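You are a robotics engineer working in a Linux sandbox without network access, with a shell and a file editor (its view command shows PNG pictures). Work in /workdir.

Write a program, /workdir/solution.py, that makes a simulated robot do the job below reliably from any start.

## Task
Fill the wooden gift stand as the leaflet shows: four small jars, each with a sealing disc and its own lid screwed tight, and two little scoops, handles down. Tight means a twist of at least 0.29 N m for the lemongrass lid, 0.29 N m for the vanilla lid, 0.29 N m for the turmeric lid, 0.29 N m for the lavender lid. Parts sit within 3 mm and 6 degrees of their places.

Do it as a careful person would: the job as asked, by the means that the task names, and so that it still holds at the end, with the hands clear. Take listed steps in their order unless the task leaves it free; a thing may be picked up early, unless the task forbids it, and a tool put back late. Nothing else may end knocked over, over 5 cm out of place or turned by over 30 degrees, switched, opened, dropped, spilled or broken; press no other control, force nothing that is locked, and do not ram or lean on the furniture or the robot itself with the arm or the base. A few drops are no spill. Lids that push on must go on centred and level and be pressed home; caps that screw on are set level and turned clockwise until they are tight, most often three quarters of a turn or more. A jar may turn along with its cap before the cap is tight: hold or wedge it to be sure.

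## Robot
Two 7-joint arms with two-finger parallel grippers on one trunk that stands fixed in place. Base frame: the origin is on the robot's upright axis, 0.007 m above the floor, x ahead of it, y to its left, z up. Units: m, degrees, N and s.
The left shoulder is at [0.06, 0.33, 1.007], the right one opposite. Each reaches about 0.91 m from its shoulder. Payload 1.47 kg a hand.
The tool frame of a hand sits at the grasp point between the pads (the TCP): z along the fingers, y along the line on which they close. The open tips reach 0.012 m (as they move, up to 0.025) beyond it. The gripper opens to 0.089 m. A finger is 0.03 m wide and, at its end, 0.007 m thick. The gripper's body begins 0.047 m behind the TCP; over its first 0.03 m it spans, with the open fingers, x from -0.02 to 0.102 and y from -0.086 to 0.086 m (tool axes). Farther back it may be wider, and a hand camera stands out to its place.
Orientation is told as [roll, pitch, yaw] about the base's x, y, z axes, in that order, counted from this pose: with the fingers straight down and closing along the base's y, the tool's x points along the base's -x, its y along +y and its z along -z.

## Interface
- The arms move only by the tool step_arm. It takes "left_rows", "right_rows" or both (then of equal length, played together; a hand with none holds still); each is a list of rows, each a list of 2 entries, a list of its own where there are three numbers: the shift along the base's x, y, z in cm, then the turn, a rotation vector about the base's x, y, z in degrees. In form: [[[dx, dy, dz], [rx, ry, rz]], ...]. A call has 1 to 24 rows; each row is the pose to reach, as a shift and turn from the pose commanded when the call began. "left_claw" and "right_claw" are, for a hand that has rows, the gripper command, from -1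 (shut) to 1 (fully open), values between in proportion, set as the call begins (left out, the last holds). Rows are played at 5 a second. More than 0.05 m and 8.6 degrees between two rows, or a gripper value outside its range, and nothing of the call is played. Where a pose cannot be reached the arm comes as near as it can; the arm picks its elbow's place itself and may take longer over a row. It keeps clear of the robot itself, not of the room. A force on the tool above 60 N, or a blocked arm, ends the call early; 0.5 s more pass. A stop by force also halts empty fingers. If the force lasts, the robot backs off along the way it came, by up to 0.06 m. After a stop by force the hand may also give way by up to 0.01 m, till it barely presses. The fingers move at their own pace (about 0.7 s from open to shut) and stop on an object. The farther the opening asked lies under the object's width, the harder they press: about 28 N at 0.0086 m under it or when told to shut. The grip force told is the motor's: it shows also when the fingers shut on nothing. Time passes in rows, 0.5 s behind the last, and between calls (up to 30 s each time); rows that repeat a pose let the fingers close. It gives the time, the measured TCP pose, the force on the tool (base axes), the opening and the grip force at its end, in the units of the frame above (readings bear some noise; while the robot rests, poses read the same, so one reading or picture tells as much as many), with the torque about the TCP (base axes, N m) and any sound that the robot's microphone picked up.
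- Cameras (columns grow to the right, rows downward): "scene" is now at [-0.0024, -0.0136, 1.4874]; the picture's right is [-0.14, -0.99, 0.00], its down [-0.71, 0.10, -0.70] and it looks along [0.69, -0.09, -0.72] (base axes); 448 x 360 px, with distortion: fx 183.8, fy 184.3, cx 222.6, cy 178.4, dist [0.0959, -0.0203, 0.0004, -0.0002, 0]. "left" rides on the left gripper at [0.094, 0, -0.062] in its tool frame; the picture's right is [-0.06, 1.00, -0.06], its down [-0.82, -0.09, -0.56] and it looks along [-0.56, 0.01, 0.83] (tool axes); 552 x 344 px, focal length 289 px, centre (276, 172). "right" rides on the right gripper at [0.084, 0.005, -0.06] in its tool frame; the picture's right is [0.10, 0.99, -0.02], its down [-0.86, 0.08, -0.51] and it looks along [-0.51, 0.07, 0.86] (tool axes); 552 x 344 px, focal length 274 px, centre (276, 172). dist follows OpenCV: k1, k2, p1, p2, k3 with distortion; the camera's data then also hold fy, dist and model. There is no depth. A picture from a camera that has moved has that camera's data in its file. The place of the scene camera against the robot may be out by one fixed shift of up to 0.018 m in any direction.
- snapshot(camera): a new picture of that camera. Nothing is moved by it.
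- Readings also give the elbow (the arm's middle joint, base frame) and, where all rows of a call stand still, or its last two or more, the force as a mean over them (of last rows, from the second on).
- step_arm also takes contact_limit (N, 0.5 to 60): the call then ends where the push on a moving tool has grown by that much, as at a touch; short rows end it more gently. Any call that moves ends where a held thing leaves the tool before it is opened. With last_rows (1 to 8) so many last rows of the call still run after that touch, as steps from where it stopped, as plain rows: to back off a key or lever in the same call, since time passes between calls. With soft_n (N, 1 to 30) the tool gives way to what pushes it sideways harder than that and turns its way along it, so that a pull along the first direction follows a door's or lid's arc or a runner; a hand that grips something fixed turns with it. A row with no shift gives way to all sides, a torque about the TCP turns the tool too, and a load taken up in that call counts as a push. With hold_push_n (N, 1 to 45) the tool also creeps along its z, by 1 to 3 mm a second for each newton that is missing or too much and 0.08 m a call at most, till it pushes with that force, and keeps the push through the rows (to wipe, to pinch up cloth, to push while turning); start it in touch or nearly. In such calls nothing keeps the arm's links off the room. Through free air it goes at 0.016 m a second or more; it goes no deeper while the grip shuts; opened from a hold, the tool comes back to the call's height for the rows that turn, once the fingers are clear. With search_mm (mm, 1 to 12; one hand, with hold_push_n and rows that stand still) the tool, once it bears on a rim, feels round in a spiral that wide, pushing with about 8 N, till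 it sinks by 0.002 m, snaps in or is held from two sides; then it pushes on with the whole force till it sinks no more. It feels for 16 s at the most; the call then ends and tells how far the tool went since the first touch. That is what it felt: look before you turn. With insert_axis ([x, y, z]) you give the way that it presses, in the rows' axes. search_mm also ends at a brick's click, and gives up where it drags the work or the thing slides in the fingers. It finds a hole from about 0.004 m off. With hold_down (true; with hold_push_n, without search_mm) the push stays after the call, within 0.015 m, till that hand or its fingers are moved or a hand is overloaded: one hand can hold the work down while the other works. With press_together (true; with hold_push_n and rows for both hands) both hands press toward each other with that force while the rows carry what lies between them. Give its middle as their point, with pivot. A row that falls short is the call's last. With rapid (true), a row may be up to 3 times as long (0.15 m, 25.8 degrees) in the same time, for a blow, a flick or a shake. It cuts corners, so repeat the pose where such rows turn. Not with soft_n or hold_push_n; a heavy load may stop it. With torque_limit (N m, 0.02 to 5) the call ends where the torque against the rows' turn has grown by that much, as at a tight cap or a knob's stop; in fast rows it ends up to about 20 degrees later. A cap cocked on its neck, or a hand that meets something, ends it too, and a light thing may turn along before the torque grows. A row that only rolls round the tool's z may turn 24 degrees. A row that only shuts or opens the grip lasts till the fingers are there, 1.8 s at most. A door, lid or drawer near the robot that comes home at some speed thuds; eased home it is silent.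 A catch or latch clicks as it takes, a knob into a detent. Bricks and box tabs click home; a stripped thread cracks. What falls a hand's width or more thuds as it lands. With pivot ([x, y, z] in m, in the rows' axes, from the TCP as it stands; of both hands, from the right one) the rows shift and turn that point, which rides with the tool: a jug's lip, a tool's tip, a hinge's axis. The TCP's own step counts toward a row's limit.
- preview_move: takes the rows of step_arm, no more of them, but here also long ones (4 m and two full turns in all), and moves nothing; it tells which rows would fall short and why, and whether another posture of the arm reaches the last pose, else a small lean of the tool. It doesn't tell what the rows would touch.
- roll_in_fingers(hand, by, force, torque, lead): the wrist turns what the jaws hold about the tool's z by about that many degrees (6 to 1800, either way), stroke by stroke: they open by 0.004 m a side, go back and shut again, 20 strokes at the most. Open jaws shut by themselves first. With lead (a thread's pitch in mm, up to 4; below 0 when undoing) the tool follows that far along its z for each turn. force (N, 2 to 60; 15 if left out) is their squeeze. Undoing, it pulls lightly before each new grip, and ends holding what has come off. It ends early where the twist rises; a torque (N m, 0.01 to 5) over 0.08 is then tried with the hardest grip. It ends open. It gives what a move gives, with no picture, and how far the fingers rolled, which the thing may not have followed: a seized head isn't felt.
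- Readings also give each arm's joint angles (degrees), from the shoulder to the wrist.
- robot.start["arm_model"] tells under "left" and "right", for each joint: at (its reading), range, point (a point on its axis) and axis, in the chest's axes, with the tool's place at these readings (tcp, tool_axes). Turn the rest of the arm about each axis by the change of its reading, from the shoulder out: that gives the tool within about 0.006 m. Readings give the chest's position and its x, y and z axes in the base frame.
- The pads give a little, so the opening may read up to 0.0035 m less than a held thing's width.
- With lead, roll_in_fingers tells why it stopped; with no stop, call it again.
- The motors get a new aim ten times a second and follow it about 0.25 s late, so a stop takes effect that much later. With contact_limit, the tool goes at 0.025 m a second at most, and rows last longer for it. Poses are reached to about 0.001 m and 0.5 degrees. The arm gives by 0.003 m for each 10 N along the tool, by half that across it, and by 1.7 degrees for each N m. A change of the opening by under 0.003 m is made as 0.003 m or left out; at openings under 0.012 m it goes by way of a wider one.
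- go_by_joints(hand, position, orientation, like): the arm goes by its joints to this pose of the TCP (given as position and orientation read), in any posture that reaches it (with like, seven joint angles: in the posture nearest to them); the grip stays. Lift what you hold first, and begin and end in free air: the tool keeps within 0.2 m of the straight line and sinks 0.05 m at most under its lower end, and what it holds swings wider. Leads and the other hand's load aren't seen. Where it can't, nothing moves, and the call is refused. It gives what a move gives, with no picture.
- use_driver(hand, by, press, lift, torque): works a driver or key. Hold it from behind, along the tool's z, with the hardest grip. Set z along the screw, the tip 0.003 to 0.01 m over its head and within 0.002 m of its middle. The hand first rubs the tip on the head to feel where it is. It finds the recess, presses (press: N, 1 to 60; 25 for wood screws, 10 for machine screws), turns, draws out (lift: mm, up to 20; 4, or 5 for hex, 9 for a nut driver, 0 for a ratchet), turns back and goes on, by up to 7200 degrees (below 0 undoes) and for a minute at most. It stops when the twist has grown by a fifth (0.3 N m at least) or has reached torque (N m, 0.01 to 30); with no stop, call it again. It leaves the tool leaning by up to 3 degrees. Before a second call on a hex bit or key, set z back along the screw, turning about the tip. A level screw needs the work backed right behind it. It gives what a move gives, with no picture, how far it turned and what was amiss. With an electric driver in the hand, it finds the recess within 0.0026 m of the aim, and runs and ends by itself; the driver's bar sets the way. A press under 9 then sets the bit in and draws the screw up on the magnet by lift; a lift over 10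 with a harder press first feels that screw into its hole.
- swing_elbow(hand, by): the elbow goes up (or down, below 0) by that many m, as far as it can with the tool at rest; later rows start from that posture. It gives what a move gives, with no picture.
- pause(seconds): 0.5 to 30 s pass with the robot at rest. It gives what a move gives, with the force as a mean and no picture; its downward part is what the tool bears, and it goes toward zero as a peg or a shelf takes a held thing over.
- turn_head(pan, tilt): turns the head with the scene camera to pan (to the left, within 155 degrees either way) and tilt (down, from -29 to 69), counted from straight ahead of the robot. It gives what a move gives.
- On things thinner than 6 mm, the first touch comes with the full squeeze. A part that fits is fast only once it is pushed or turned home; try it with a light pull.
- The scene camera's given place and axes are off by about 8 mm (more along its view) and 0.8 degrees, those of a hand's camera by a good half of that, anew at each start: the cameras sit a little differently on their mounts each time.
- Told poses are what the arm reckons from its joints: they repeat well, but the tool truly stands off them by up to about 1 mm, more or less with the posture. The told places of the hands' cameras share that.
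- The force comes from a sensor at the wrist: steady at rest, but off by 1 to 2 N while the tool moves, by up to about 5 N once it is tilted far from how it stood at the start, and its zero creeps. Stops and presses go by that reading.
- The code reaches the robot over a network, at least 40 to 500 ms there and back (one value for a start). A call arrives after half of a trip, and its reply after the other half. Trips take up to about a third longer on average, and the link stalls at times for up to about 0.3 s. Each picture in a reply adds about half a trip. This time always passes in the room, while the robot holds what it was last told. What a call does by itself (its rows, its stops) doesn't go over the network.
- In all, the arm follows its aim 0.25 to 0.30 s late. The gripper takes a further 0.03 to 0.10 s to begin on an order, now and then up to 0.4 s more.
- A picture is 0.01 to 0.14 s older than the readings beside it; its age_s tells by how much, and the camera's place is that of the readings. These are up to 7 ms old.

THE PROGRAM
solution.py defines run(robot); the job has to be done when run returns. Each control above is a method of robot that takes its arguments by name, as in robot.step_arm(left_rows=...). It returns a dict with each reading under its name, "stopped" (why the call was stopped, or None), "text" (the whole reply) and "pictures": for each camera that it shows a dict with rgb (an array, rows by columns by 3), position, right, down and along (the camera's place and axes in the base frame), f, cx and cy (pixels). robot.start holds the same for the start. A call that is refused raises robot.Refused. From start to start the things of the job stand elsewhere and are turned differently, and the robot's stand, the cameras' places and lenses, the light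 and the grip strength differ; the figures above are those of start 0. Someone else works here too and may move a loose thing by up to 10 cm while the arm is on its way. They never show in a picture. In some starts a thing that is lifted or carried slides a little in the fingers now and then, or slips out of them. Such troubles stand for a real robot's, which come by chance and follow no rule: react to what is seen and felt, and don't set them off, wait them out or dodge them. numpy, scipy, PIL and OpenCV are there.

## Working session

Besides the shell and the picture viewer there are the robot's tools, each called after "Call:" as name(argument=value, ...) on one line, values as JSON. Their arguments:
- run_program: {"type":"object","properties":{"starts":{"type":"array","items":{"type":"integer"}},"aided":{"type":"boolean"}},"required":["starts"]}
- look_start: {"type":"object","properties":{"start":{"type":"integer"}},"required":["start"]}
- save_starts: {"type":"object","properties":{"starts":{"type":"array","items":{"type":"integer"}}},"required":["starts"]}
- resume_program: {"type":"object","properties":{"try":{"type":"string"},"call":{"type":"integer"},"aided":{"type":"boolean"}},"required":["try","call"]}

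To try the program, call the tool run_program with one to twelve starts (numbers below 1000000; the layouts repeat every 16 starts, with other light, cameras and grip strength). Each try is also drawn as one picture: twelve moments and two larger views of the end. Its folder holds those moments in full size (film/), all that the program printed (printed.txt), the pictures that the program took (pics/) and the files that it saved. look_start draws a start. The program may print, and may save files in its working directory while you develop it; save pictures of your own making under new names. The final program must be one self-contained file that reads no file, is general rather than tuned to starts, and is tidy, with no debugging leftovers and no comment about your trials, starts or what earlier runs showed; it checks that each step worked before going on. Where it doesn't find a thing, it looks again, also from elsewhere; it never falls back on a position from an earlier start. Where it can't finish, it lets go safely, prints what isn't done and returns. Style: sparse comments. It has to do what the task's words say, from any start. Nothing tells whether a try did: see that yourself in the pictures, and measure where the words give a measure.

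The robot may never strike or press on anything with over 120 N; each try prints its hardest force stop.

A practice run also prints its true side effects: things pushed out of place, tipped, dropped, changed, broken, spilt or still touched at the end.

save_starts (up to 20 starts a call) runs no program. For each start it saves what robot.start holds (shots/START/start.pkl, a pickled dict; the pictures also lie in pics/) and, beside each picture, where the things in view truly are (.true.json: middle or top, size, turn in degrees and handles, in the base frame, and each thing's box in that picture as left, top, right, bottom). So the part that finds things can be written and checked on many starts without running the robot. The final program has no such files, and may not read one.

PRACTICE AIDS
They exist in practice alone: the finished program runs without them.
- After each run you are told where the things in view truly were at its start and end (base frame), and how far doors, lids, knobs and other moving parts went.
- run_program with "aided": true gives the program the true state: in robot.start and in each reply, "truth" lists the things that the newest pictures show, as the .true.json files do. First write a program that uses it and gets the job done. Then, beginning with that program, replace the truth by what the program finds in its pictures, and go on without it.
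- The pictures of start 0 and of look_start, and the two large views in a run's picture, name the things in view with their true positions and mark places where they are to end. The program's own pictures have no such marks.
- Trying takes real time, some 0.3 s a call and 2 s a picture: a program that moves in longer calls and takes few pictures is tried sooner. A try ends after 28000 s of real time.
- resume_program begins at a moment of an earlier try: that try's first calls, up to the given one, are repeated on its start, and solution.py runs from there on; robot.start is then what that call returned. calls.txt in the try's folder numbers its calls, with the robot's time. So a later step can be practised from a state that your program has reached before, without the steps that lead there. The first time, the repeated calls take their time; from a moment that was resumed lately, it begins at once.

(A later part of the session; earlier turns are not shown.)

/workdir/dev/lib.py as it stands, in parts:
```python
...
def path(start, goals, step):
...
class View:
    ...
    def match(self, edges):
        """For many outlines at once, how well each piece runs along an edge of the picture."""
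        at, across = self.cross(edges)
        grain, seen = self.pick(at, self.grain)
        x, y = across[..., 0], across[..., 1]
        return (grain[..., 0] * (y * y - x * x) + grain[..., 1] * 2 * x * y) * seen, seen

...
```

Call:
run_program(starts=[4007,4008,4009,4010,4011,4012,4013,4014,4015,4016,4017,4018])

```text
start 4007: the program ran to its end; ended at 1558 s after 716 calls; force stops 0; side effects: none; picture: runs/035_start4007/film.png
truly, at the start (base frame, m): gift stand middle [0.601, -0.16, 0.912], turned -87.0 degrees; small lemongrass jar middle [0.694, 0.086, 0.934], turned -41.0 degrees; sealing disc middle [0.589, -0.342, 0.916], turned 171.0 degrees; small vanilla jar middle [0.595, 0.158, 0.934], turned 178.0 degrees; sealing disc middle [0.579, -0.408, 0.916], turned 171.0 degrees; small turmeric jar middle [0.689, 0.156, 0.934], turned 14.0 degrees; sealing disc middle [0.569, -0.474, 0.916], turned 171.0 degrees; small lavender jar middle [0.56, 0.096, 0.934], turned -20.0 degrees; sealing disc middle [0.559, -0.54, 0.916], turned 171.0 degrees; little wooden scoop middle [0.534, 0.0, 0.938], turned 168.0 degrees; little wooden scoop middle [0.668, -0.003, 0.946], turned 160.0 degrees; lemongrass lid middle [0.661, -0.351, 0.918], turned -50.0 degrees; vanilla lid middle [0.663, -0.568, 0.918], turned -82.0 degrees; turmeric lid middle [0.649, -0.5, 0.918], turned -161.0 degrees; lavender lid middle [0.677, -0.421, 0.918], turned 173.0 degrees; jar board middle [0.639, 0.092, 0.911], turned -86.0 degrees
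truly, at the end (base frame, m): gift stand middle [0.611, -0.155, 0.912], turned -88.0 degrees; small lemongrass jar middle [0.652, -0.111, 0.932], turned -105.0 degrees; small vanilla jar middle [0.654, -0.196, 0.932], turned 80.0 degrees; small turmeric jar middle [0.567, -0.114, 0.932], turned -111.0 degrees; small lavender jar middle [0.571, -0.2, 0.932], turned -142.0 degrees; little wooden scoop middle [0.607, -0.05, 0.942], turned -86.0 degrees; little wooden scoop middle [0.616, -0.26, 0.942], turned -88.0 degrees; lemongrass lid middle [0.652, -0.111, 0.953], turned -12.0 degrees; vanilla lid middle [0.654, -0.196, 0.953], turned -60.0 degrees; turmeric lid middle [0.567, -0.114, 0.953], turned -121.0 degrees; lavender lid middle [0.571, -0.2, 0.953], turned 172.0 degrees; jar leaflet middle [0.661, 0.439, 1.036], turned -96.0 degrees; lid board middle [0.616, -0.448, 0.907], turned -99.0 degrees
truly, parts that move: power key slides from 0 (shut) to 2 (open) mm: -0 at the start, -0 to -0 on the way, -0 at the end
turmeric disc: the disc is not in the fingers as it should be
The stand is filled.

start 4008: the program ran to its end; ended at 1413 s after 689 calls; force stops 0; side effects: none; picture: runs/035_start4008/film.png
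truly, at the start (base frame, m): gift stand middle [0.55, 0.069, 0.902], turned -86.0 degrees; small lemongrass jar middle [0.597, 0.394, 0.924], turned -119.0 degrees; sealing disc middle [0.494, -0.111, 0.905], turned -179.0 degrees; small vanilla jar middle [0.491, 0.306, 0.924], turned 138.0 degrees; sealing disc middle [0.495, -0.177, 0.905], turned -179.0 degrees; small turmeric jar middle [0.571, 0.311, 0.924], turned -149.0 degrees; sealing disc middle [0.496, -0.243, 0.905], turned -179.0 degrees; small lavender jar middle [0.524, 0.397, 0.924], turned -115.0 degrees; sealing disc middle [0.498, -0.309, 0.905], turned -179.0 degrees; little wooden scoop middle [0.508, 0.226, 0.936], turned -133.0 degrees; little wooden scoop middle [0.438, 0.253, 0.928], turned 125.0 degrees; lemongrass lid middle [0.575, -0.255, 0.907], turned -80.0 degrees; vanilla lid middle [0.584, -0.103, 0.907], turned -152.0 degrees; turmeric lid middle [0.563, -0.328, 0.907], turned -116.0 degrees; lavender lid middle [0.578, -0.186, 0.907], turned 139.0 degrees; lid board middle [0.535, -0.209, 0.897], turned -89.0 degrees
truly, at the end (base frame, m): gift stand middle [0.551, 0.07, 0.902], turned -86.0 degrees; small lemongrass jar middle [0.592, 0.116, 0.922], turned 162.0 degrees; small vanilla jar middle [0.597, 0.03, 0.922], turned 62.0 degrees; small turmeric jar middle [0.507, 0.11, 0.922], turned 119.0 degrees; small lavender jar middle [0.512, 0.025, 0.922], turned 168.0 degrees; little wooden scoop middle [0.558, -0.035, 0.932], turned -87.0 degrees; little wooden scoop middle [0.545, 0.174, 0.932], turned -87.0 degrees; lemongrass lid middle [0.592, 0.116, 0.942], turned -137.0 degrees; vanilla lid middle [0.597, 0.03, 0.942], turned -167.0 degrees; turmeric lid middle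 [0.507, 0.11, 0.942], turned -152.0 degrees; lavender lid middle [0.512, 0.025, 0.942], turned 94.0 degrees; jar board middle [0.558, 0.327, 0.901], turned -86.0 degrees; jar leaflet middle [0.524, 0.67, 1.025], turned -88.0 degrees; lid board middle [0.535, -0.209, 0.897], turned -89.0 degrees
truly, parts that move: power key slides from 0 (shut) to 2 (open) mm: -0 at the start, -0 to -0 on the way, -0 at the end
The stand is filled.

start 4009: the program ran to its end; ended at 1274 s after 658 calls; force stops 0; side effects: none; picture: runs/035_start4009/film.png
truly, at the start (base frame, m): gift stand middle [0.511, 0.03, 0.905], turned -87.0 degrees; small lemongrass jar middle [0.503, 0.256, 0.927], turned -101.0 degrees; sealing disc middle [0.49, -0.15, 0.909], turned -178.0 degrees; small vanilla jar middle [0.491, 0.351, 0.927], turned -106.0 degrees; sealing disc middle [0.493, -0.224, 0.909], turned -178.0 degrees; small turmeric jar middle [0.57, 0.277, 0.927], turned 18.0 degrees; sealing disc middle [0.495, -0.299, 0.909], turned -178.0 degrees; small lavender jar middle [0.583, 0.343, 0.927], turned 134.0 degrees; sealing disc middle [0.498, -0.373, 0.909], turned -178.0 degrees; little wooden scoop middle [0.459, 0.191, 0.939], turned -93.0 degrees; little wooden scoop middle [0.583, 0.185, 0.939], turned -100.0 degrees; lemongrass lid middle [0.58, -0.208, 0.911], turned 62.0 degrees; vanilla lid middle [0.582, -0.305, 0.911], turned -84.0 degrees; turmeric lid middle [0.616, -0.403, 0.907], turned -116.0 degrees; lavender lid middle [0.557, -0.142, 0.911], turned -70.0 degrees; lid board middle [0.532, -0.26, 0.9], turned -88.0 degrees
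truly, at the end (base frame, m): gift stand middle [0.512, 0.03, 0.905], turned -87.0 degrees; small lemongrass jar middle [0.552, 0.075, 0.925], turned -139.0 degrees; small vanilla jar middle [0.556, -0.011, 0.925], turned 148.0 degrees; small turmeric jar middle [0.466, 0.07, 0.925], turned -98.0 degrees; small lavender jar middle [0.471, -0.014, 0.925], turned 15.0 degrees; little wooden scoop middle [0.517, -0.074, 0.935], turned -88.0 degrees; little wooden scoop middle [0.506, 0.136, 0.935], turned -87.0 degrees; lemongrass lid middle [0.552, 0.075, 0.945], turned 97.0 degrees; vanilla lid middle [0.556, -0.011, 0.946], turned -86.0 degrees; turmeric lid middle [0.466, 0.07, 0.946], turned -63.0 degrees; lavender lid middle [0.471, -0.014, 0.945], turned -85.0 degrees; jar leaflet middle [0.522, 0.631, 1.029], turned -88.0 degrees; jar board middle [0.528, 0.284, 0.904], turned -88.0 degrees; lid board middle [0.532, -0.26, 0.9], turned -88.0 degrees
truly, parts that move: power key slides from 0 (shut) to 2 (open) mm: -0 at the start, -0 to -0 on the way, -0 at the end; tare key slides from 0 (shut) to 2 (open) mm: -0 at the start, -0 to -0 on the way, -0 at the end
The stand is filled.

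start 4010: the program ran to its end; ended at 1318 s after 663 calls; force stops 0; side effects: none; picture: runs/035_start4010/film.png
truly, at the start (base frame, m): gift stand middle [0.667, -0.141, 0.906], turned -95.0 degrees; small lemongrass jar middle [0.604, 0.134, 0.928], turned -151.0 degrees; sealing disc middle [0.585, -0.31, 0.91], turned 173.0 degrees; small vanilla jar middle [0.611, 0.214, 0.928], turned -157.0 degrees; sealing disc middle [0.577, -0.374, 0.91], turned 173.0 degrees; small turmeric jar middle [0.715, 0.106, 0.928], turned 103.0 degrees; sealing disc middle [0.568, -0.439, 0.91], turned 173.0 degrees; small lavender jar middle [0.731, 0.186, 0.928], turned -41.0 degrees; sealing disc middle [0.56, -0.503, 0.91], turned 173.0 degrees; little wooden scoop middle [0.645, 0.039, 0.94], turned 114.0 degrees; little wooden scoop middle [0.708, 0.047, 0.94], turned -98.0 degrees; lemongrass lid middle [0.655, -0.385, 0.912], turned -21.0 degrees; vanilla lid middle [0.653, -0.314, 0.912], turned -122.0 degrees; turmeric lid middle [0.68, -0.558, 0.908], turned 44.0 degrees; lavender lid middle [0.642, -0.467, 0.912], turned -50.0 degrees; jar board middle [0.679, 0.135, 0.905], turned -98.0 degrees
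truly, at the end (base frame, m): gift stand middle [0.669, -0.141, 0.906], turned -95.0 degrees; small lemongrass jar middle [0.715, -0.103, 0.926], turned -166.0 degrees; small vanilla jar middle [0.708, -0.186, 0.926], turned 77.0 degrees; small turmeric jar middle [0.631, -0.096, 0.926], turned 80.0 degrees; small lavender jar middle [0.623, -0.18, 0.926], turned -166.0 degrees; little wooden scoop middle [0.66, -0.246, 0.936], turned -97.0 degrees; little wooden scoop middle [0.678, -0.036, 0.937], turned -96.0 degrees; lemongrass lid middle [0.715, -0.103, 0.947], turned 13.0 degrees; vanilla lid middle [0.708, -0.186, 0.947], turned -146.0 degrees; turmeric lid middle [0.631, -0.096, 0.947], turned 72.0 degrees; lavender lid middle [0.623, -0.18, 0.947], turned -48.0 degrees; lid board middle [0.611, -0.412, 0.901], turned -97.0 degrees; jar leaflet middle [0.707, 0.472, 1.03], turned -96.0 degrees
truly, parts that move: power key slides from 0 (shut) to 2 (open) mm: -0 at the start, -0 to -0 on the way, -0 at the end
The stand is filled.

start 4011: the program ran to its end; ended at 1265 s after 668 calls; force stops 0; side effects: none; picture: runs/035_start4011/film.png
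truly, at the start (base frame, m): gift stand middle [0.594, -0.083, 0.913], turned -99.0 degrees; small lemongrass jar middle [0.643, 0.117, 0.935], turned -146.0 degrees; sealing disc middle [0.546, -0.309, 0.916], turned -175.0 degrees; small vanilla jar middle [0.689, 0.206, 0.935], turned -171.0 degrees; sealing disc middle [0.552, -0.382, 0.916], turned -175.0 degrees; small turmeric jar middle [0.56, 0.164, 0.935], turned 51.0 degrees; sealing disc middle [0.559, -0.454, 0.916], turned -175.0 degrees; small lavender jar middle [0.617, 0.217, 0.935], turned -57.0 degrees; sealing disc middle [0.565, -0.527, 0.916], turned -175.0 degrees; little wooden scoop middle [0.534, 0.083, 0.947], turned -5.0 degrees; little wooden scoop middle [0.589, 0.108, 0.947], turned 141.0 degrees; lemongrass lid middle [0.635, -0.448, 0.918], turned 23.0 degrees; vanilla lid middle [0.622, -0.303, 0.918], turned -108.0 degrees; turmeric lid middle [0.629, -0.375, 0.918], turned -48.0 degrees; lavender lid middle [0.636, -0.531, 0.918], turned 3.0 degrees; lid board middle [0.594, -0.415, 0.908], turned -85.0 degrees
truly, at the end (base frame, m): gift stand middle [0.596, -0.082, 0.913], turned -99.0 degrees; small lemongrass jar middle [0.645, -0.048, 0.933], turned 138.0 degrees; small vanilla jar middle [0.632, -0.131, 0.933], turned 64.0 degrees; small turmeric jar middle [0.561, -0.034, 0.933], turned -25.0 degrees; small lavender jar middle [0.547, -0.118, 0.933], turned -166.0 degrees; little wooden scoop middle [0.579, -0.186, 0.943], turned -101.0 degrees; little wooden scoop middle [0.613, 0.021, 0.943], turned -99.0 degrees; lemongrass lid middle [0.645, -0.048, 0.953], turned 31.0 degrees; vanilla lid middle [0.632, -0.131, 0.953], turned -122.0 degrees; turmeric lid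 middle [0.561, -0.034, 0.953], turned -4.0 degrees; lavender lid middle [0.547, -0.118, 0.953], turned 19.0 degrees; lid board middle [0.594, -0.415, 0.908], turned -85.0 degrees; jar leaflet middle [0.664, 0.507, 1.036], turned -95.0 degrees
truly, parts that move: tare key slides from 0 (shut) to 2 (open) mm: -0 at the start, -0 to -0 on the way, -0 at the end; power key slides from 0 (shut) to 2 (open) mm: -0 at the start, -0 to -0 on the way, -0 at the end
The stand is filled.

start 4012: the program ran to its end; ended at 1348 s after 710 calls; force stops 0; side effects: none; picture: runs/035_start4012/film.png
truly, at the start (base frame, m): gift stand middle [0.687, 0.054, 0.903], turned -92.0 degrees; small lemongrass jar middle [0.737, 0.284, 0.925], turned -27.0 degrees; sealing disc middle [0.663, -0.134, 0.907], turned 171.0 degrees; small vanilla jar middle [0.588, 0.396, 0.921], turned 105.0 degrees; sealing disc middle [0.652, -0.206, 0.907], turned 171.0 degrees; small turmeric jar middle [0.731, 0.369, 0.925], turned 8.0 degrees; sealing disc middle [0.64, -0.279, 0.907], turned 171.0 degrees; small lavender jar middle [0.615, 0.3, 0.925], turned 115.0 degrees; sealing disc middle [0.629, -0.351, 0.907], turned 171.0 degrees; little wooden scoop middle [0.624, 0.241, 0.937], turned 70.0 degrees; little wooden scoop middle [0.674, 0.336, 0.937], turned 137.0 degrees; lemongrass lid middle [0.696, -0.366, 0.909], turned -115.0 degrees; vanilla lid middle [0.729, -0.285, 0.909], turned 142.0 degrees; turmeric lid middle [0.751, -0.146, 0.909], turned 14.0 degrees; lavender lid middle [0.716, -0.216, 0.909], turned -42.0 degrees; jar leaflet middle [0.701, 0.666, 1.027], turned -91.0 degrees
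truly, at the end (base frame, m): gift stand middle [0.689, 0.057, 0.903], turned -92.0 degrees; small lemongrass jar middle [0.733, 0.098, 0.923], turned -69.0 degrees; small vanilla jar middle [0.731, 0.013, 0.923], turned 9.0 degrees; small turmeric jar middle [0.647, 0.1, 0.923], turned -92.0 degrees; small lavender jar middle [0.646, 0.016, 0.923], turned 59.0 degrees; little wooden scoop middle [0.687, -0.048, 0.933], turned -92.0 degrees; little wooden scoop middle [0.693, 0.162, 0.933], turned -91.0 degrees; lemongrass lid middle [0.733, 0.098, 0.944], turned -151.0 degrees; vanilla lid middle [0.731, 0.013, 0.944], turned 84.0 degrees; turmeric lid middle [0.647, 0.1, 0.944], turned -13.0 degrees; lavender lid middle [0.646, 0.016, 0.944], turned -99.0 degrees
truly, parts that move: power key slides from 0 (shut) to 2 (open) mm: -0 at the start, -0 to -0 on the way, -0 at the end
vanilla lid: the lid does not lie still
left scoop: go_by_joints was refused: it found no way there; nothing moved
The stand is filled.

start 4013: the program ran to its end; ended at 1655 s after 729 calls; force stops 0; side effects: none; picture: runs/035_start4013/film.png
truly, at the start (base frame, m): gift stand middle [0.534, -0.079, 0.902], turned -93.0 degrees; small lemongrass jar middle [0.504, 0.155, 0.924], turned -128.0 degrees; sealing disc middle [0.532, -0.272, 0.906], turned 176.0 degrees; small vanilla jar middle [0.582, 0.169, 0.924], turned -100.0 degrees; sealing disc middle [0.527, -0.345, 0.906], turned 176.0 degrees; small turmeric jar middle [0.495, 0.252, 0.924], turned -88.0 degrees; sealing disc middle [0.522, -0.418, 0.906], turned 176.0 degrees; small lavender jar middle [0.594, 0.244, 0.924], turned -53.0 degrees; sealing disc middle [0.517, -0.491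, 0.906], turned 176.0 degrees; little wooden scoop middle [0.504, 0.098, 0.936], turned 156.0 degrees; little wooden scoop middle [0.585, 0.119, 0.936], turned -106.0 degrees; lemongrass lid middle [0.621, -0.349, 0.908], turned 35.0 degrees; vanilla lid middle [0.611, -0.262, 0.908], turned 41.0 degrees; turmeric lid middle [0.631, -0.521, 0.906], turned 25.0 degrees; lavender lid middle [0.599, -0.415, 0.908], turned -102.0 degrees; jar board middle [0.546, 0.18, 0.901], turned -90.0 degrees
truly, at the end (base frame, m): gift stand middle [0.534, -0.079, 0.902], turned -93.0 degrees; small lemongrass jar middle [0.578, -0.04, 0.922], turned -173.0 degrees; small vanilla jar middle [0.574, -0.125, 0.922], turned -138.0 degrees; small turmeric jar middle [0.494, -0.035, 0.922], turned 114.0 degrees; small lavender jar middle [0.489, -0.119, 0.922], turned -179.0 degrees; little wooden scoop middle [0.527, -0.184, 0.932], turned -93.0 degrees; little wooden scoop middle [0.539, 0.025, 0.932], turned -94.0 degrees; lemongrass lid middle [0.578, -0.04, 0.943], turned 2.0 degrees; vanilla lid middle [0.574, -0.125, 0.943], turned 23.0 degrees; turmeric lid middle [0.494, -0.035, 0.943], turned 69.0 degrees; lavender lid middle [0.489, -0.119, 0.943], turned -109.0 degrees; jar leaflet middle [0.518, 0.517, 1.026], turned -90.0 degrees; lid board middle [0.566, -0.385, 0.897], turned -94.0 degrees; jar board middle [0.546, 0.18, 0.901], turned -90.0 degrees
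truly, parts that move: power key slides from 0 (shut) to 2 (open) mm: -0 at the start, -0 to -0 on the way, -0 at the end
tightening the turmeric lid: the closed jar slipped out of the fingers
tightening the lavender lid: the closed jar did not go home
The stand is filled.

start 4014: the program ran to its end; ended at 1485 s after 686 calls; force stops 0; side effects: none; picture: runs/035_start4014/film.png
truly, at the start (base frame, m): gift stand middle [0.612, 0.03, 0.91], turned -92.0 degrees; small lemongrass jar middle [0.582, 0.269, 0.932], turned 179.0 degrees; sealing disc middle [0.616, -0.155, 0.914], turned -175.0 degrees; small vanilla jar middle [0.636, 0.36, 0.932], turned -67.0 degrees; sealing disc middle [0.622, -0.225, 0.914], turned -175.0 degrees; small turmeric jar middle [0.525, 0.363, 0.932], turned 166.0 degrees; sealing disc middle [0.629, -0.295, 0.914], turned -175.0 degrees; small lavender jar middle [0.693, 0.266, 0.932], turned 61.0 degrees; sealing disc middle [0.635, -0.365, 0.914], turned -175.0 degrees; little wooden scoop middle [0.573, 0.204, 0.944], turned -82.0 degrees; little wooden scoop middle [0.637, 0.212, 0.944], turned 169.0 degrees; lemongrass lid middle [0.692, -0.149, 0.916], turned 51.0 degrees; vanilla lid middle [0.715, -0.287, 0.916], turned -138.0 degrees; turmeric lid middle [0.704, -0.358, 0.916], turned 89.0 degrees; lavender lid middle [0.709, -0.217, 0.916], turned 155.0 degrees; jar leaflet middle [0.605, 0.625, 1.034], turned -88.0 degrees
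truly, at the end (base frame, m): gift stand middle [0.615, 0.031, 0.91], turned -93.0 degrees; small lemongrass jar middle [0.659, 0.071, 0.93], turned 113.0 degrees; small vanilla jar middle [0.655, -0.014, 0.93], turned -180.0 degrees; small turmeric jar middle [0.574, 0.075, 0.93], turned 61.0 degrees; small lavender jar middle [0.57, -0.01, 0.93], turned -34.0 degrees; little wooden scoop middle [0.61, -0.075, 0.94], turned -93.0 degrees; little wooden scoop middle [0.619, 0.135, 0.94], turned -94.0 degrees; lemongrass lid middle [0.659, 0.071, 0.951], turned -26.0 degrees; vanilla lid middle [0.655, -0.014, 0.951], turned -140.0 degrees; turmeric lid middle [0.574, 0.075, 0.951], turned 45.0 degrees; lavender lid middle [0.57, -0.01, 0.951], turned 103.0 degrees; jar leaflet middle [0.605, 0.625, 1.034], turned -88.0 degrees; jar board middle [0.612, 0.288, 0.909], turned -88.0 degrees
truly, parts that move: power key slides from 0 (shut) to 2 (open) mm: -0 at the start, -0 to -0 on the way, -0 at the end
lemongrass jar: the jar is no longer where it was
The stand is filled.

start 4015: the program ran to its end; ended at 1410 s after 699 calls; force stops 0; side effects: none; picture: runs/035_start4015/film.png
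truly, at the start (base frame, m): gift stand middle [0.574, -0.1, 0.915], turned -89.0 degrees; small lemongrass jar middle [0.502, 0.224, 0.937], turned 133.0 degrees; sealing disc middle [0.521, -0.297, 0.919], turned -167.0 degrees; small vanilla jar middle [0.515, 0.117, 0.937], turned 5.0 degrees; sealing disc middle [0.537, -0.368, 0.919], turned -167.0 degrees; small turmeric jar middle [0.584, 0.162, 0.937], turned -88.0 degrees; sealing disc middle [0.553, -0.439, 0.919], turned -167.0 degrees; small lavender jar middle [0.606, 0.249, 0.937], turned -131.0 degrees; sealing disc middle [0.569, -0.51, 0.919], turned -167.0 degrees; little wooden scoop middle [0.552, 0.061, 0.949], turned 107.0 degrees; little wooden scoop middle [0.62, 0.063, 0.949], turned 172.0 degrees; lemongrass lid middle [0.631, -0.421, 0.921], turned -77.0 degrees; vanilla lid middle [0.615, -0.35, 0.921], turned -73.0 degrees; turmeric lid middle [0.584, -0.276, 0.921], turned -60.0 degrees; lavender lid middle [0.664, -0.518, 0.921], turned -49.0 degrees; jar board middle [0.561, 0.163, 0.914], turned -87.0 degrees
truly, at the end (base frame, m): gift stand middle [0.575, -0.099, 0.915], turned -89.0 degrees; small lemongrass jar middle [0.616, -0.056, 0.935], turned 64.0 degrees; small vanilla jar middle [0.619, -0.141, 0.935], turned -52.0 degrees; small turmeric jar middle [0.532, -0.058, 0.935], turned -174.0 degrees; small lavender jar middle [0.533, -0.143, 0.935], turned 92.0 degrees; little wooden scoop middle [0.577, -0.204, 0.945], turned -88.0 degrees; little wooden scoop middle [0.573, 0.006, 0.945], turned -89.0 degrees; lemongrass lid middle [0.616, -0.056, 0.956], turned -42.0 degrees; vanilla lid middle [0.619, -0.141, 0.956], turned -86.0 degrees; turmeric lid middle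 [0.532, -0.058, 0.956], turned -33.0 degrees; lavender lid middle [0.533, -0.143, 0.956], turned -42.0 degrees; jar leaflet middle [0.583, 0.508, 1.039], turned -89.0 degrees; lid board middle [0.584, -0.394, 0.91], turned -77.0 degrees; jar board middle [0.561, 0.163, 0.914], turned -87.0 degrees
The stand is filled.

start 4016: the program ran to its end; ended at 1474 s after 657 calls; force stops 0; side effects: none; picture: runs/035_start4016/film.png
truly, at the start (base frame, m): gift stand middle [0.559, -0.079, 0.902], turned -101.0 degrees; small lemongrass jar middle [0.653, 0.252, 0.924], turned 29.0 degrees; sealing disc middle [0.529, -0.284, 0.905], turned -179.0 degrees; small vanilla jar middle [0.597, 0.147, 0.924], turned -115.0 degrees; sealing disc middle [0.529, -0.352, 0.905], turned -179.0 degrees; small turmeric jar middle [0.522, 0.179, 0.924], turned -84.0 degrees; sealing disc middle [0.53, -0.42, 0.905], turned -179.0 degrees; small lavender jar middle [0.53, 0.281, 0.924], turned 40.0 degrees; sealing disc middle [0.531, -0.489, 0.905], turned -179.0 degrees; little wooden scoop middle [0.497, 0.116, 0.936], turned -65.0 degrees; little wooden scoop middle [0.653, 0.08, 0.928], turned -167.0 degrees; lemongrass lid middle [0.622, -0.344, 0.907], turned 14.0 degrees; vanilla lid middle [0.633, -0.416, 0.907], turned 44.0 degrees; turmeric lid middle [0.596, -0.497, 0.907], turned 14.0 degrees; lavender lid middle [0.595, -0.279, 0.907], turned -58.0 degrees; jar board middle [0.556, 0.188, 0.901], turned -103.0 degrees
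truly, at the end (base frame, m): gift stand middle [0.563, -0.077, 0.902], turned -101.0 degrees; small lemongrass jar middle [0.613, -0.043, 0.922], turned -86.0 degrees; small vanilla jar middle [0.597, -0.127, 0.922], turned -177.0 degrees; small turmeric jar middle [0.529, -0.027, 0.922], turned -127.0 degrees; small lavender jar middle [0.514, -0.11, 0.922], turned -149.0 degrees; little wooden scoop middle [0.584, 0.026, 0.932], turned -101.0 degrees; little wooden scoop middle [0.543, -0.181, 0.932], turned -100.0 degrees; lemongrass lid middle [0.613, -0.043, 0.942], turned 50.0 degrees; vanilla lid middle [0.597, -0.127, 0.942], turned 39.0 degrees; turmeric lid middle [0.529, -0.027, 0.942], turned 44.0 degrees; lavender lid middle [0.514, -0.11, 0.942], turned -49.0 degrees; jar leaflet middle [0.583, 0.53, 1.025], turned -92.0 degrees; lid board middle [0.571, -0.386, 0.897], turned -89.0 degrees; jar board middle [0.556, 0.188, 0.901], turned -103.0 degrees
truly, parts that move: tare key slides from 0 (shut) to 2 (open) mm: -0 at the start, -0 to -0 on the way, -0 at the end
The stand is filled.

start 4017: the program ran to its end; ended at 1320 s after 687 calls; force stops 0; side effects: none; picture: runs/035_start4017/film.png
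truly, at the start (base frame, m): gift stand middle [0.578, -0.015, 0.904], turned -89.0 degrees; small lemongrass jar middle [0.525, 0.297, 0.926], turned 99.0 degrees; sealing disc middle [0.51, -0.236, 0.907], turned -166.0 degrees; small vanilla jar middle [0.6, 0.32, 0.926], turned -64.0 degrees; sealing disc middle [0.528, -0.309, 0.907], turned -166.0 degrees; small turmeric jar middle [0.479, 0.232, 0.926], turned -94.0 degrees; sealing disc middle [0.547, -0.383, 0.907], turned -166.0 degrees; small lavender jar middle [0.577, 0.211, 0.926], turned 103.0 degrees; sealing disc middle [0.566, -0.456, 0.907], turned -166.0 degrees; little wooden scoop middle [0.495, 0.168, 0.938], turned 117.0 degrees; little wooden scoop middle [0.599, 0.151, 0.938], turned 133.0 degrees; lemongrass lid middle [0.579, -0.207, 0.909], turned 110.0 degrees; vanilla lid middle [0.646, -0.43, 0.909], turned -60.0 degrees; turmeric lid middle [0.619, -0.364, 0.909], turned 110.0 degrees; lavender lid middle [0.609, -0.278, 0.909], turned 52.0 degrees; jar board middle [0.554, 0.232, 0.903], turned -88.0 degrees
truly, at the end (base frame, m): gift stand middle [0.582, -0.013, 0.904], turned -89.0 degrees; small lemongrass jar middle [0.624, 0.03, 0.924], turned 15.0 degrees; small vanilla jar middle [0.625, -0.055, 0.924], turned -104.0 degrees; small turmeric jar middle [0.538, 0.028, 0.924], turned -171.0 degrees; small lavender jar middle [0.54, -0.056, 0.924], turned 42.0 degrees; little wooden scoop middle [0.58, 0.093, 0.934], turned -89.0 degrees; little wooden scoop middle [0.584, -0.118, 0.934], turned -90.0 degrees; lemongrass lid middle [0.624, 0.03, 0.944], turned 131.0 degrees; vanilla lid middle [0.625, -0.055, 0.944], turned -54.0 degrees; turmeric lid middle [0.538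, 0.028, 0.944], turned 156.0 degrees; lavender lid middle [0.54, -0.056, 0.944], turned 57.0 degrees; jar leaflet middle [0.585, 0.572, 1.027], turned -88.0 degrees; lid board middle [0.574, -0.337, 0.899], turned -76.0 degrees; jar board middle [0.554, 0.232, 0.903], turned -88.0 degrees
truly, parts that move: power key slides from 0 (shut) to 2 (open) mm: -0 at the start, -0 to -0 on the way, -0 at the end; tare key slides from 0 (shut) to 2 (open) mm: -0 at the start, -0 to -0 on the way, -0 at the end
The stand is filled.

start 4018: the program ran to its end; ended at 1275 s after 657 calls; force stops 0; side effects: none; picture: runs/035_start4018/film.png
truly, at the start (base frame, m): gift stand middle [0.581, -0.164, 0.905], turned -97.0 degrees; small lemongrass jar middle [0.531, 0.15, 0.927], turned -144.0 degrees; sealing disc middle [0.524, -0.35, 0.909], turned 160.0 degrees; small vanilla jar middle [0.518, 0.054, 0.927], turned 129.0 degrees; sealing disc middle [0.499, -0.418, 0.909], turned 160.0 degrees; small turmeric jar middle [0.651, 0.159, 0.927], turned -92.0 degrees; sealing disc middle [0.475, -0.485, 0.909], turned 160.0 degrees; small lavender jar middle [0.603, 0.081, 0.927], turned 175.0 degrees; sealing disc middle [0.451, -0.552, 0.909], turned 160.0 degrees; little wooden scoop middle [0.587, -0.012, 0.939], turned 2.0 degrees; little wooden scoop middle [0.62, -0.013, 0.939], turned -109.0 degrees; lemongrass lid middle [0.554, -0.504, 0.911], turned 13.0 degrees; vanilla lid middle [0.516, -0.576, 0.911], turned 65.0 degrees; turmeric lid middle [0.597, -0.448, 0.911], turned 167.0 degrees; lavender lid middle [0.597, -0.373, 0.911], turned 138.0 degrees; jar board middle [0.599, 0.092, 0.904], turned -98.0 degrees
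truly, at the end (base frame, m): gift stand middle [0.583, -0.164, 0.905], turned -97.0 degrees; small lemongrass jar middle [0.63, -0.127, 0.925], turned 152.0 degrees; small vanilla jar middle [0.62, -0.211, 0.925], turned 32.0 degrees; small turmeric jar middle [0.546, -0.117, 0.925], turned 172.0 degrees; small lavender jar middle [0.535, -0.202, 0.925], turned 98.0 degrees; little wooden scoop middle [0.571, -0.268, 0.935], turned -99.0 degrees; little wooden scoop middle [0.595, -0.059, 0.935], turned -96.0 degrees; lemongrass lid middle [0.63, -0.127, 0.945], turned -9.0 degrees; vanilla lid middle [0.62, -0.211, 0.945], turned 93.0 degrees; turmeric lid middle [0.546, -0.117, 0.945], turned 107.0 degrees; lavender lid middle [0.535, -0.202, 0.945], turned 147.0 degrees; jar leaflet middle [0.634, 0.447, 1.028], turned -97.0 degrees; lid board middle [0.527, -0.466, 0.9], turned -110.0 degrees
The stand is filled.
```

```bash
cd /workdir && cmp solution.py tmp/solution_035.py && echo same && python3 -m py_compile solution.py && wc -l solution.py && grep -nE "open\(|pickle|truth|imwrite|\.save\(|np\.load|json" solution.py; ls runs | grep '^035'; ls runs/035_start4013; for s in 4007 4012 4013 4014; do echo "== $s"; cat runs/035_start$s/printed.txt; done; sed -n 1,80p tmp/m33.py
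```

```text
same
1872 solution.py
035_start4007
035_start4008
035_start4009
035_start4010
035_start4011
035_start4012
035_start4013
035_start4014
035_start4015
035_start4016
035_start4017
035_start4018
calls.txt
film
film.png
pics
printed.txt
solution.py
== 4007
turmeric disc: the disc is not in the fingers as it should be
The stand is filled.
== 4012
vanilla lid: the lid does not lie still
left scoop: go_by_joints was refused: it found no way there; nothing moved
The stand is filled.
== 4013
tightening the turmeric lid: the closed jar slipped out of the fingers
tightening the lavender lid: the closed jar did not go home
The stand is filled.
== 4014
lemongrass jar: the jar is no longer where it was
The stand is filled.
import numpy as np,sys
# stand x y z yaw | 4 jars xy | jar z | 2 scoops x y yaw | scoop z | highest lid z
D={3009:"578 -15 904 -89 618 28 620 -57 533 26 536 -60 924 575 90 -88 580 -120 -88 934 944",
3010:"587 -163 905 -97 634 -127 623 -210 549 -117 539 -201 925 599 -59 -97 574 -267 -99 935 945",
3011:"652 76 900 -87 693 121 696 36 607 117 613 31 920 646 182 -86 657 -28 -87 930 940",
3012:"678 101 901 -88 719 146 723 59 635 142 636 58 921 675 207 -87 681 -4 -87 931 942",
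3013:"625 -45 907 -88 666 -1 668 -87 582 -3 583 -89 927 622 60 -88 628 -149 -89 937 947",
3014:"654 75 916 -82 690 122 702 38 606 110 617 27 936 640 178 -82 668 -29 -81 946 956",
3015:"606 -159 912 -88 646 -116 650 -200 561 -120 565 -205 932 601 -54 -87 610 -264 -87 942 953",
3016:"554 71 902 -87 594 116 599 31 510 110 515 25 922 548 175 -89 560 -34 -87 932 942",
3017:"515 29 905 -87 556 74 560 -11 470 69 474 -16 925 510 134 -86 520 -75 -88 935 946",
3018:"669 -141 906 -95 715 -102 707 -188 630 -95 623 -179 926 679 -36 -95 659 -245 -94 936 947",
3019:"595 -83 913 -99 643 -48 630 -132 560 -35 547 -119 933 612 20 -99 579 -186 -99 943 953",
3020:"692 66 903 -92 735 106 732 21 650 110 648 25 923 696 171 -91 688 -38 -93 933 944"}
def report(D):
  for k,s in D.items():
    v=np.array(s.split(),float); a=np.radians(v[3]); R=np.array([[np.cos(a),-np.sin(a)],[np.sin(a),np.cos(a)]])
    J=(v[4:12].reshape(4,2)-v[:2])@R-42.5*np.array([[-1,1],[1,1],[-1,-1],[1,-1]]); S=v[13:19].reshape(2,3)
    H=(S[:,:2]-v[:2])@R-[[-105,0],[105,0]]
    print(k,'jars',np.hypot(*J.T).round(1),'scoops',np.hypot(*H.T).round(1),'turn',S[:,2]-v[3],'z',v[12]-v[2],v[19]-v[2],v[20]-v[2])
if __name__=='__main__': report(D)
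```

```bash
cd /workdir && grep -nE '#' solution.py | head -100
```

```text
26:    circles: tuple  # height and radius of the edges that show from above
27:    coloured: tuple  # height, inner and outer radius of the ring that gives its tint
28:    clear_enough: float  # the share of its edges that a picture has to show
29:    seat: float  # where its foot ends, above the stand's top
30:    grasp: tuple  # height of the pads' lowest corner, and of their middle above that
32:    squeeze: float  # the opening asked in a hold; shut farther, empty fingertips would swing down onto the worktop
34:    landing: float = 0.0  # how far above its seat it is let go or begins to turn
35:    entry: float = 0.012  # how much higher it stops when it misses the way in
36:    slant: float = 0.0  # the slope of its circles
63:# Tints under neutral light, with the stand's wood as the measure of brightness.
71:EASY, HEMMED_IN = 8, 20  # burdens of a grasp
73:TIGHT_TWIST = 0.42  # N m: the 0.29 that is asked, and room for the sensors' noise
80:SPARE_HEIGHT = 0.012  # kept free under whatever is carried
82:ARM_GIVE = 0.0007  # m for each newton of downward push
307:        # The commanded pose is not told: after a stop it is averaged from the readings.
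1327:    # Getting to know the worktop
1479:    # Taking and putting
1718:    # Screwing
1823:    # The job
```

View /workdir/runs/035_start4013/film.png

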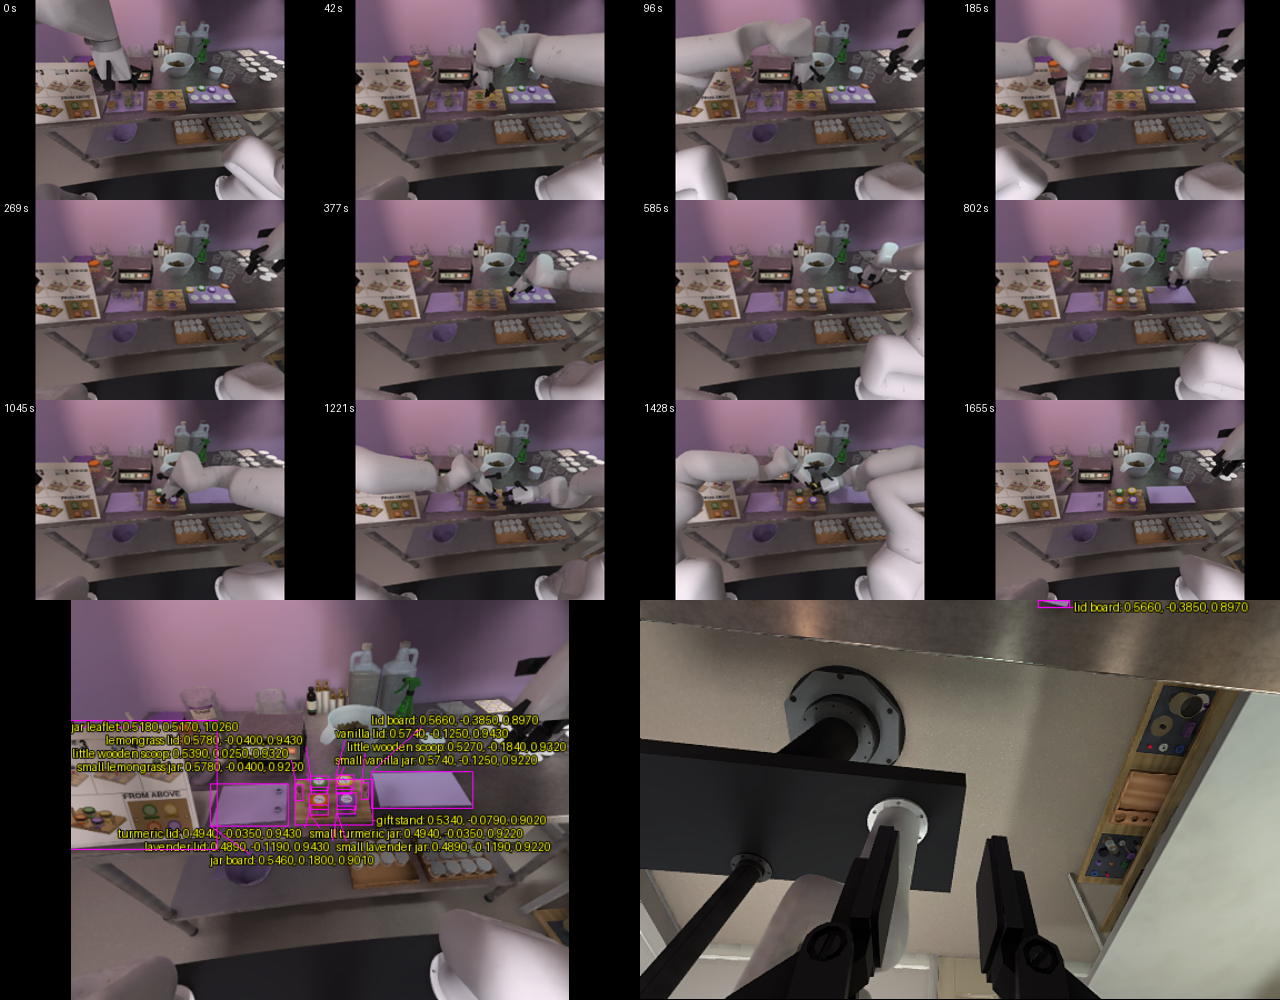

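```bash
cd /workdir && sed -n 1715,1872p solution.py
```

```text
            grasp = self.carry(part, site)
        self.see_home(kind, site, grasp)

    # Screwing

    def screw_down(self, grasp, push):
        """Runs the held lid down its thread and lets go of it, pushing so that the pocket brakes the jar."""
        arm, lid = grasp.arm, grasp.arm.held().upright()
        burdens = self.room.grasps(arm, lid, grasp.tilt)
        limit = min(burdens.get(grasp, 0) + 6, 40)
        first = last = grasp.yaw
        while first - last < 90 and burdens.get(replace(grasp, yaw=last - 10), np.inf) <= limit:
            last -= 10
        while first - last < 90 and burdens.get(replace(grasp, yaw=first + 10), np.inf) <= limit:
            first += 10
        left, stroke, grasp = THREAD_TURN, grasp.yaw - last, replace(grasp, yaw=last)
        depth = 0.7 * push * ARM_GIVE
        try:
            while first > last:
                sink = LID.landing * stroke / THREAD_TURN
                floor = self.stand.centre[2] + LID.seat
                lid, left = replace(lid, foot=lid.at(max(-sink, floor - lid.foot[2]))), left - stroke
                pressed = raised(arm.aim, -depth)
                poses = path(arm.aim, [pressed], 0.004) + arc(pressed, lid.foot, -stroke, 7, sink)
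                arm.play(poses)
                missing = push - arm.read("contact_force")[2]
                arm.move(raised(poses[-1], depth), step=0.006)
                if left <= 0:
                    return grasp
                stroke, depth = min(first - last, left), np.clip(depth + missing * ARM_GIVE, 0.004, 0.02)
                self.grip_again(grasp, lid, stroke)
            raise Trouble("there is no room to turn the lid")
        finally:
            self.let_go(grasp, lid)

    def grip_again(self, grasp, part, back):
        """Takes a part anew, so many degrees farther back."""
        arm, pose = grasp.arm, grasp.on(part)
        arm.load = None
        arm.grip(part.kind.opening)
        arm.play(path(arm.aim, [pose], 0.005) + arc(pose, part.foot, back, 7))
        if not arm.close_on(part):
            raise Trouble(f"the fingers lost the {part.kind}")

    def twist(self, grasp, holder, zero):
        """Turns the lid against the other hand until both wrists feel that it is tight."""
        arm, jar = grasp.arm, grasp.arm.held().upright()
        for _ in range(THREAD_TURN // TWIST_STROKE):
            turned, felt = 0, 0
            while turned < TWIST_STROKE + 4 * (felt > TIGHT_TWIST / 2):
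                by = np.clip((TIGHT_TWIST - felt) / 0.05, 2, np.clip(TWIST_STROKE - turned, 2, 8))
                stopped = arm.play(arc(arm.aim, jar.foot, -by, 2), torque_limit=MOST_TWIST) or ""
                arm.settle()
                turned, felt = turned + by, (arm.twist(jar.foot) - holder.twist(jar.foot) - zero) / 2
                if felt >= TIGHT_TWIST or "torque" in stopped:
                    return grasp.turned(-turned)
            self.check_load(arm)
            jar = arm.held().upright()
            self.grip_again(grasp.turned(-turned), jar, turned)
        raise Trouble("the lid does not come tight")

    def twist_in_both_hands(self, grasp, clasp):
        arm, holder = grasp.arm, clasp.arm
        self.room.travel(holder, clasp.on(arm.held(), CLASP_APPROACH), CLASP_OPENING)
        self.check_load(arm)
        jar = arm.held()
        try:
            stopped = holder.move(clasp.on(jar, 0.03), clasp.on(jar), step=0.005, contact_limit=4)
            if stopped or not holder.reached(clasp.on(jar)):
                raise Trouble("the second hand did not get to the jar")
            holder.settle()
            zero = arm.twist(jar.foot) - holder.twist(jar.foot)
            holder.grip(JAR.squeeze)
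            if not holder.grips(JAR):
                raise Trouble("the jar did not come up with its lid")
            if holder.opening > JAR.radius + LID.radius:
                raise Trouble("the second hand caught the lid")
            return self.twist(grasp, holder, zero)
        finally:
            holder.grip(CLASP_OPENING)
            holder.move(clasp.on(jar, 0.03), clasp.on(jar, CLASP_APPROACH), step=0.01)
            self.room.park(holder)

    def tighten(self, site):
        """Lifts a jar by its lid just far enough for the other hand to hold it while the lid is turned."""
        seat = self.stand.seat(CLOSED_JAR, site)
        grasp, height, clasp = self.room.plan_twist(seat)
        arm, jar = grasp.arm, self.take(seat, grasp)
        with self.stand.emptied(site):
            self.lift(arm, height)
            grasp = self.twist_in_both_hands(grasp, clasp)
            self.tight.add(site)
            R = arm.aim[1]
            if not self.track_stand(self.check_load(arm)):
                return self.put(grasp, site)
            self.room.travel(arm, arm.bringing(jar.foot + 0.027 * UP, R))
            self.lower(arm, jar.foot, R)
            self.let_go(grasp, jar)
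            return grasp

    def finish_jar(self, site):
        grasp = None
        if site not in self.tight:
            if self.room.tried:
                self.see_home(CLOSED_JAR, site)
            grasp = self.tighten(site)
        self.see_home(CLOSED_JAR, site, grasp)

    # The job

    def attempt(self, name, action):
        try:
            if self.unsure:
                self.look_round()
            self.unsure = False
            action()
        except Trouble as trouble:
            print(f"{name}: {trouble}")
            self.unsure = True
        return not self.unsure

    def steps(self):
        for flavour, site in self.stand.sites.items():
            goals = [(kind, site) for kind in (JAR, DISC, LID, CLOSED_JAR)]
            for stage, kind in enumerate((JAR, DISC, LID)):
                yield Step(f"{flavour} {kind}", stage, goals[stage], {*goals[:stage]},
                           partial(self.fit_part, kind, site, flavour), flavour)
            yield Step(f"tightening the {flavour} lid", 3, goals[3], {*goals[:3]}, partial(self.finish_jar, site))
        for side, site in zip(("right", "left"), sorted(HOLES, key=lambda site: self.stand.at(*site)[1])):
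            yield Step(f"{side} scoop", 4, (SCOOP, site), set(), partial(self.fit_part, SCOOP, site, ""))

    def next_step(self, due):
        """Within a stage, what is awkward or has failed twice waits for the others, which may clear its way."""
        stage, awkwardness = min(step.stage for step in due), lru_cache(maxsize=None)(self.room.awkwardness)

        def rank(step):
            return step.tries // 2, min(map(awkwardness, self.supply(step.goal[0], step.flavour)), default=EASY)

        self.room.tried = []
        return min((step for step in due if step.stage == stage), key=rank)

    def work(self):
        if not any(self.attempt("looking round", lambda: None) for _ in range(TRIES)):
            print("Not done: nothing is in the stand.")
            return
        steps = list(self.steps())
        while due := [s for s in steps if s.goal not in self.done and s.needs <= self.done and s.tries < STEP_TRIES]:
            step = self.next_step(due)
            step.tries, self.room.tried = step.tries + 1, step.grasps
            self.attempt(step.name, step.action)
        self.unsure = False
        any(self.attempt("clearing the hands", self.clear_hands) for _ in range(TRIES))
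        undone = [step.name for step in steps if step.goal not in self.done]
        print(f"Not done: {', '.join(undone)}." if undone else "The stand is filled.")


def run(robot):
    Job(robot).work()
```

```bash
cd /workdir && ls runs/035_start4013/pics | tail -8; ls runs/035_start4013/film; python3 - <<'E'
import glob,cv2,numpy as np,re,os
tiles=[]
for s in range(4007,4019):
    fs=[f for f in glob.glob(f'runs/035_start{s}/pics/*') if f.endswith(('.png','.jpg')) and 'scene' not in f]
    fs.sort(key=lambda f:int(re.match(r'\d+',os.path.basename(f)).group()))
    im=cv2.imread(fs[-1]); cv2.putText(im,f'{s} {os.path.basename(fs[-1])}',(5,20),0,0.6,(0,255,255),2); tiles.append(im)
cv2.imwrite('tmp/ends_035.png',np.vstack([np.hstack(tiles[i:i+3]) for i in range(0,12,3)]))
E
```

```text
772_right.json
772_right.png
774_right.json
774_right.png
783_left.json
783_left.png
785_left.json
785_left.png
00_0s.png
01_42s.png
02_96s.png
03_185s.png
04_269s.png
05_377s.png
06_585s.png
07_802s.png
08_1045s.png
09_1221s.png
10_1428s.png
11_1655s.png
```

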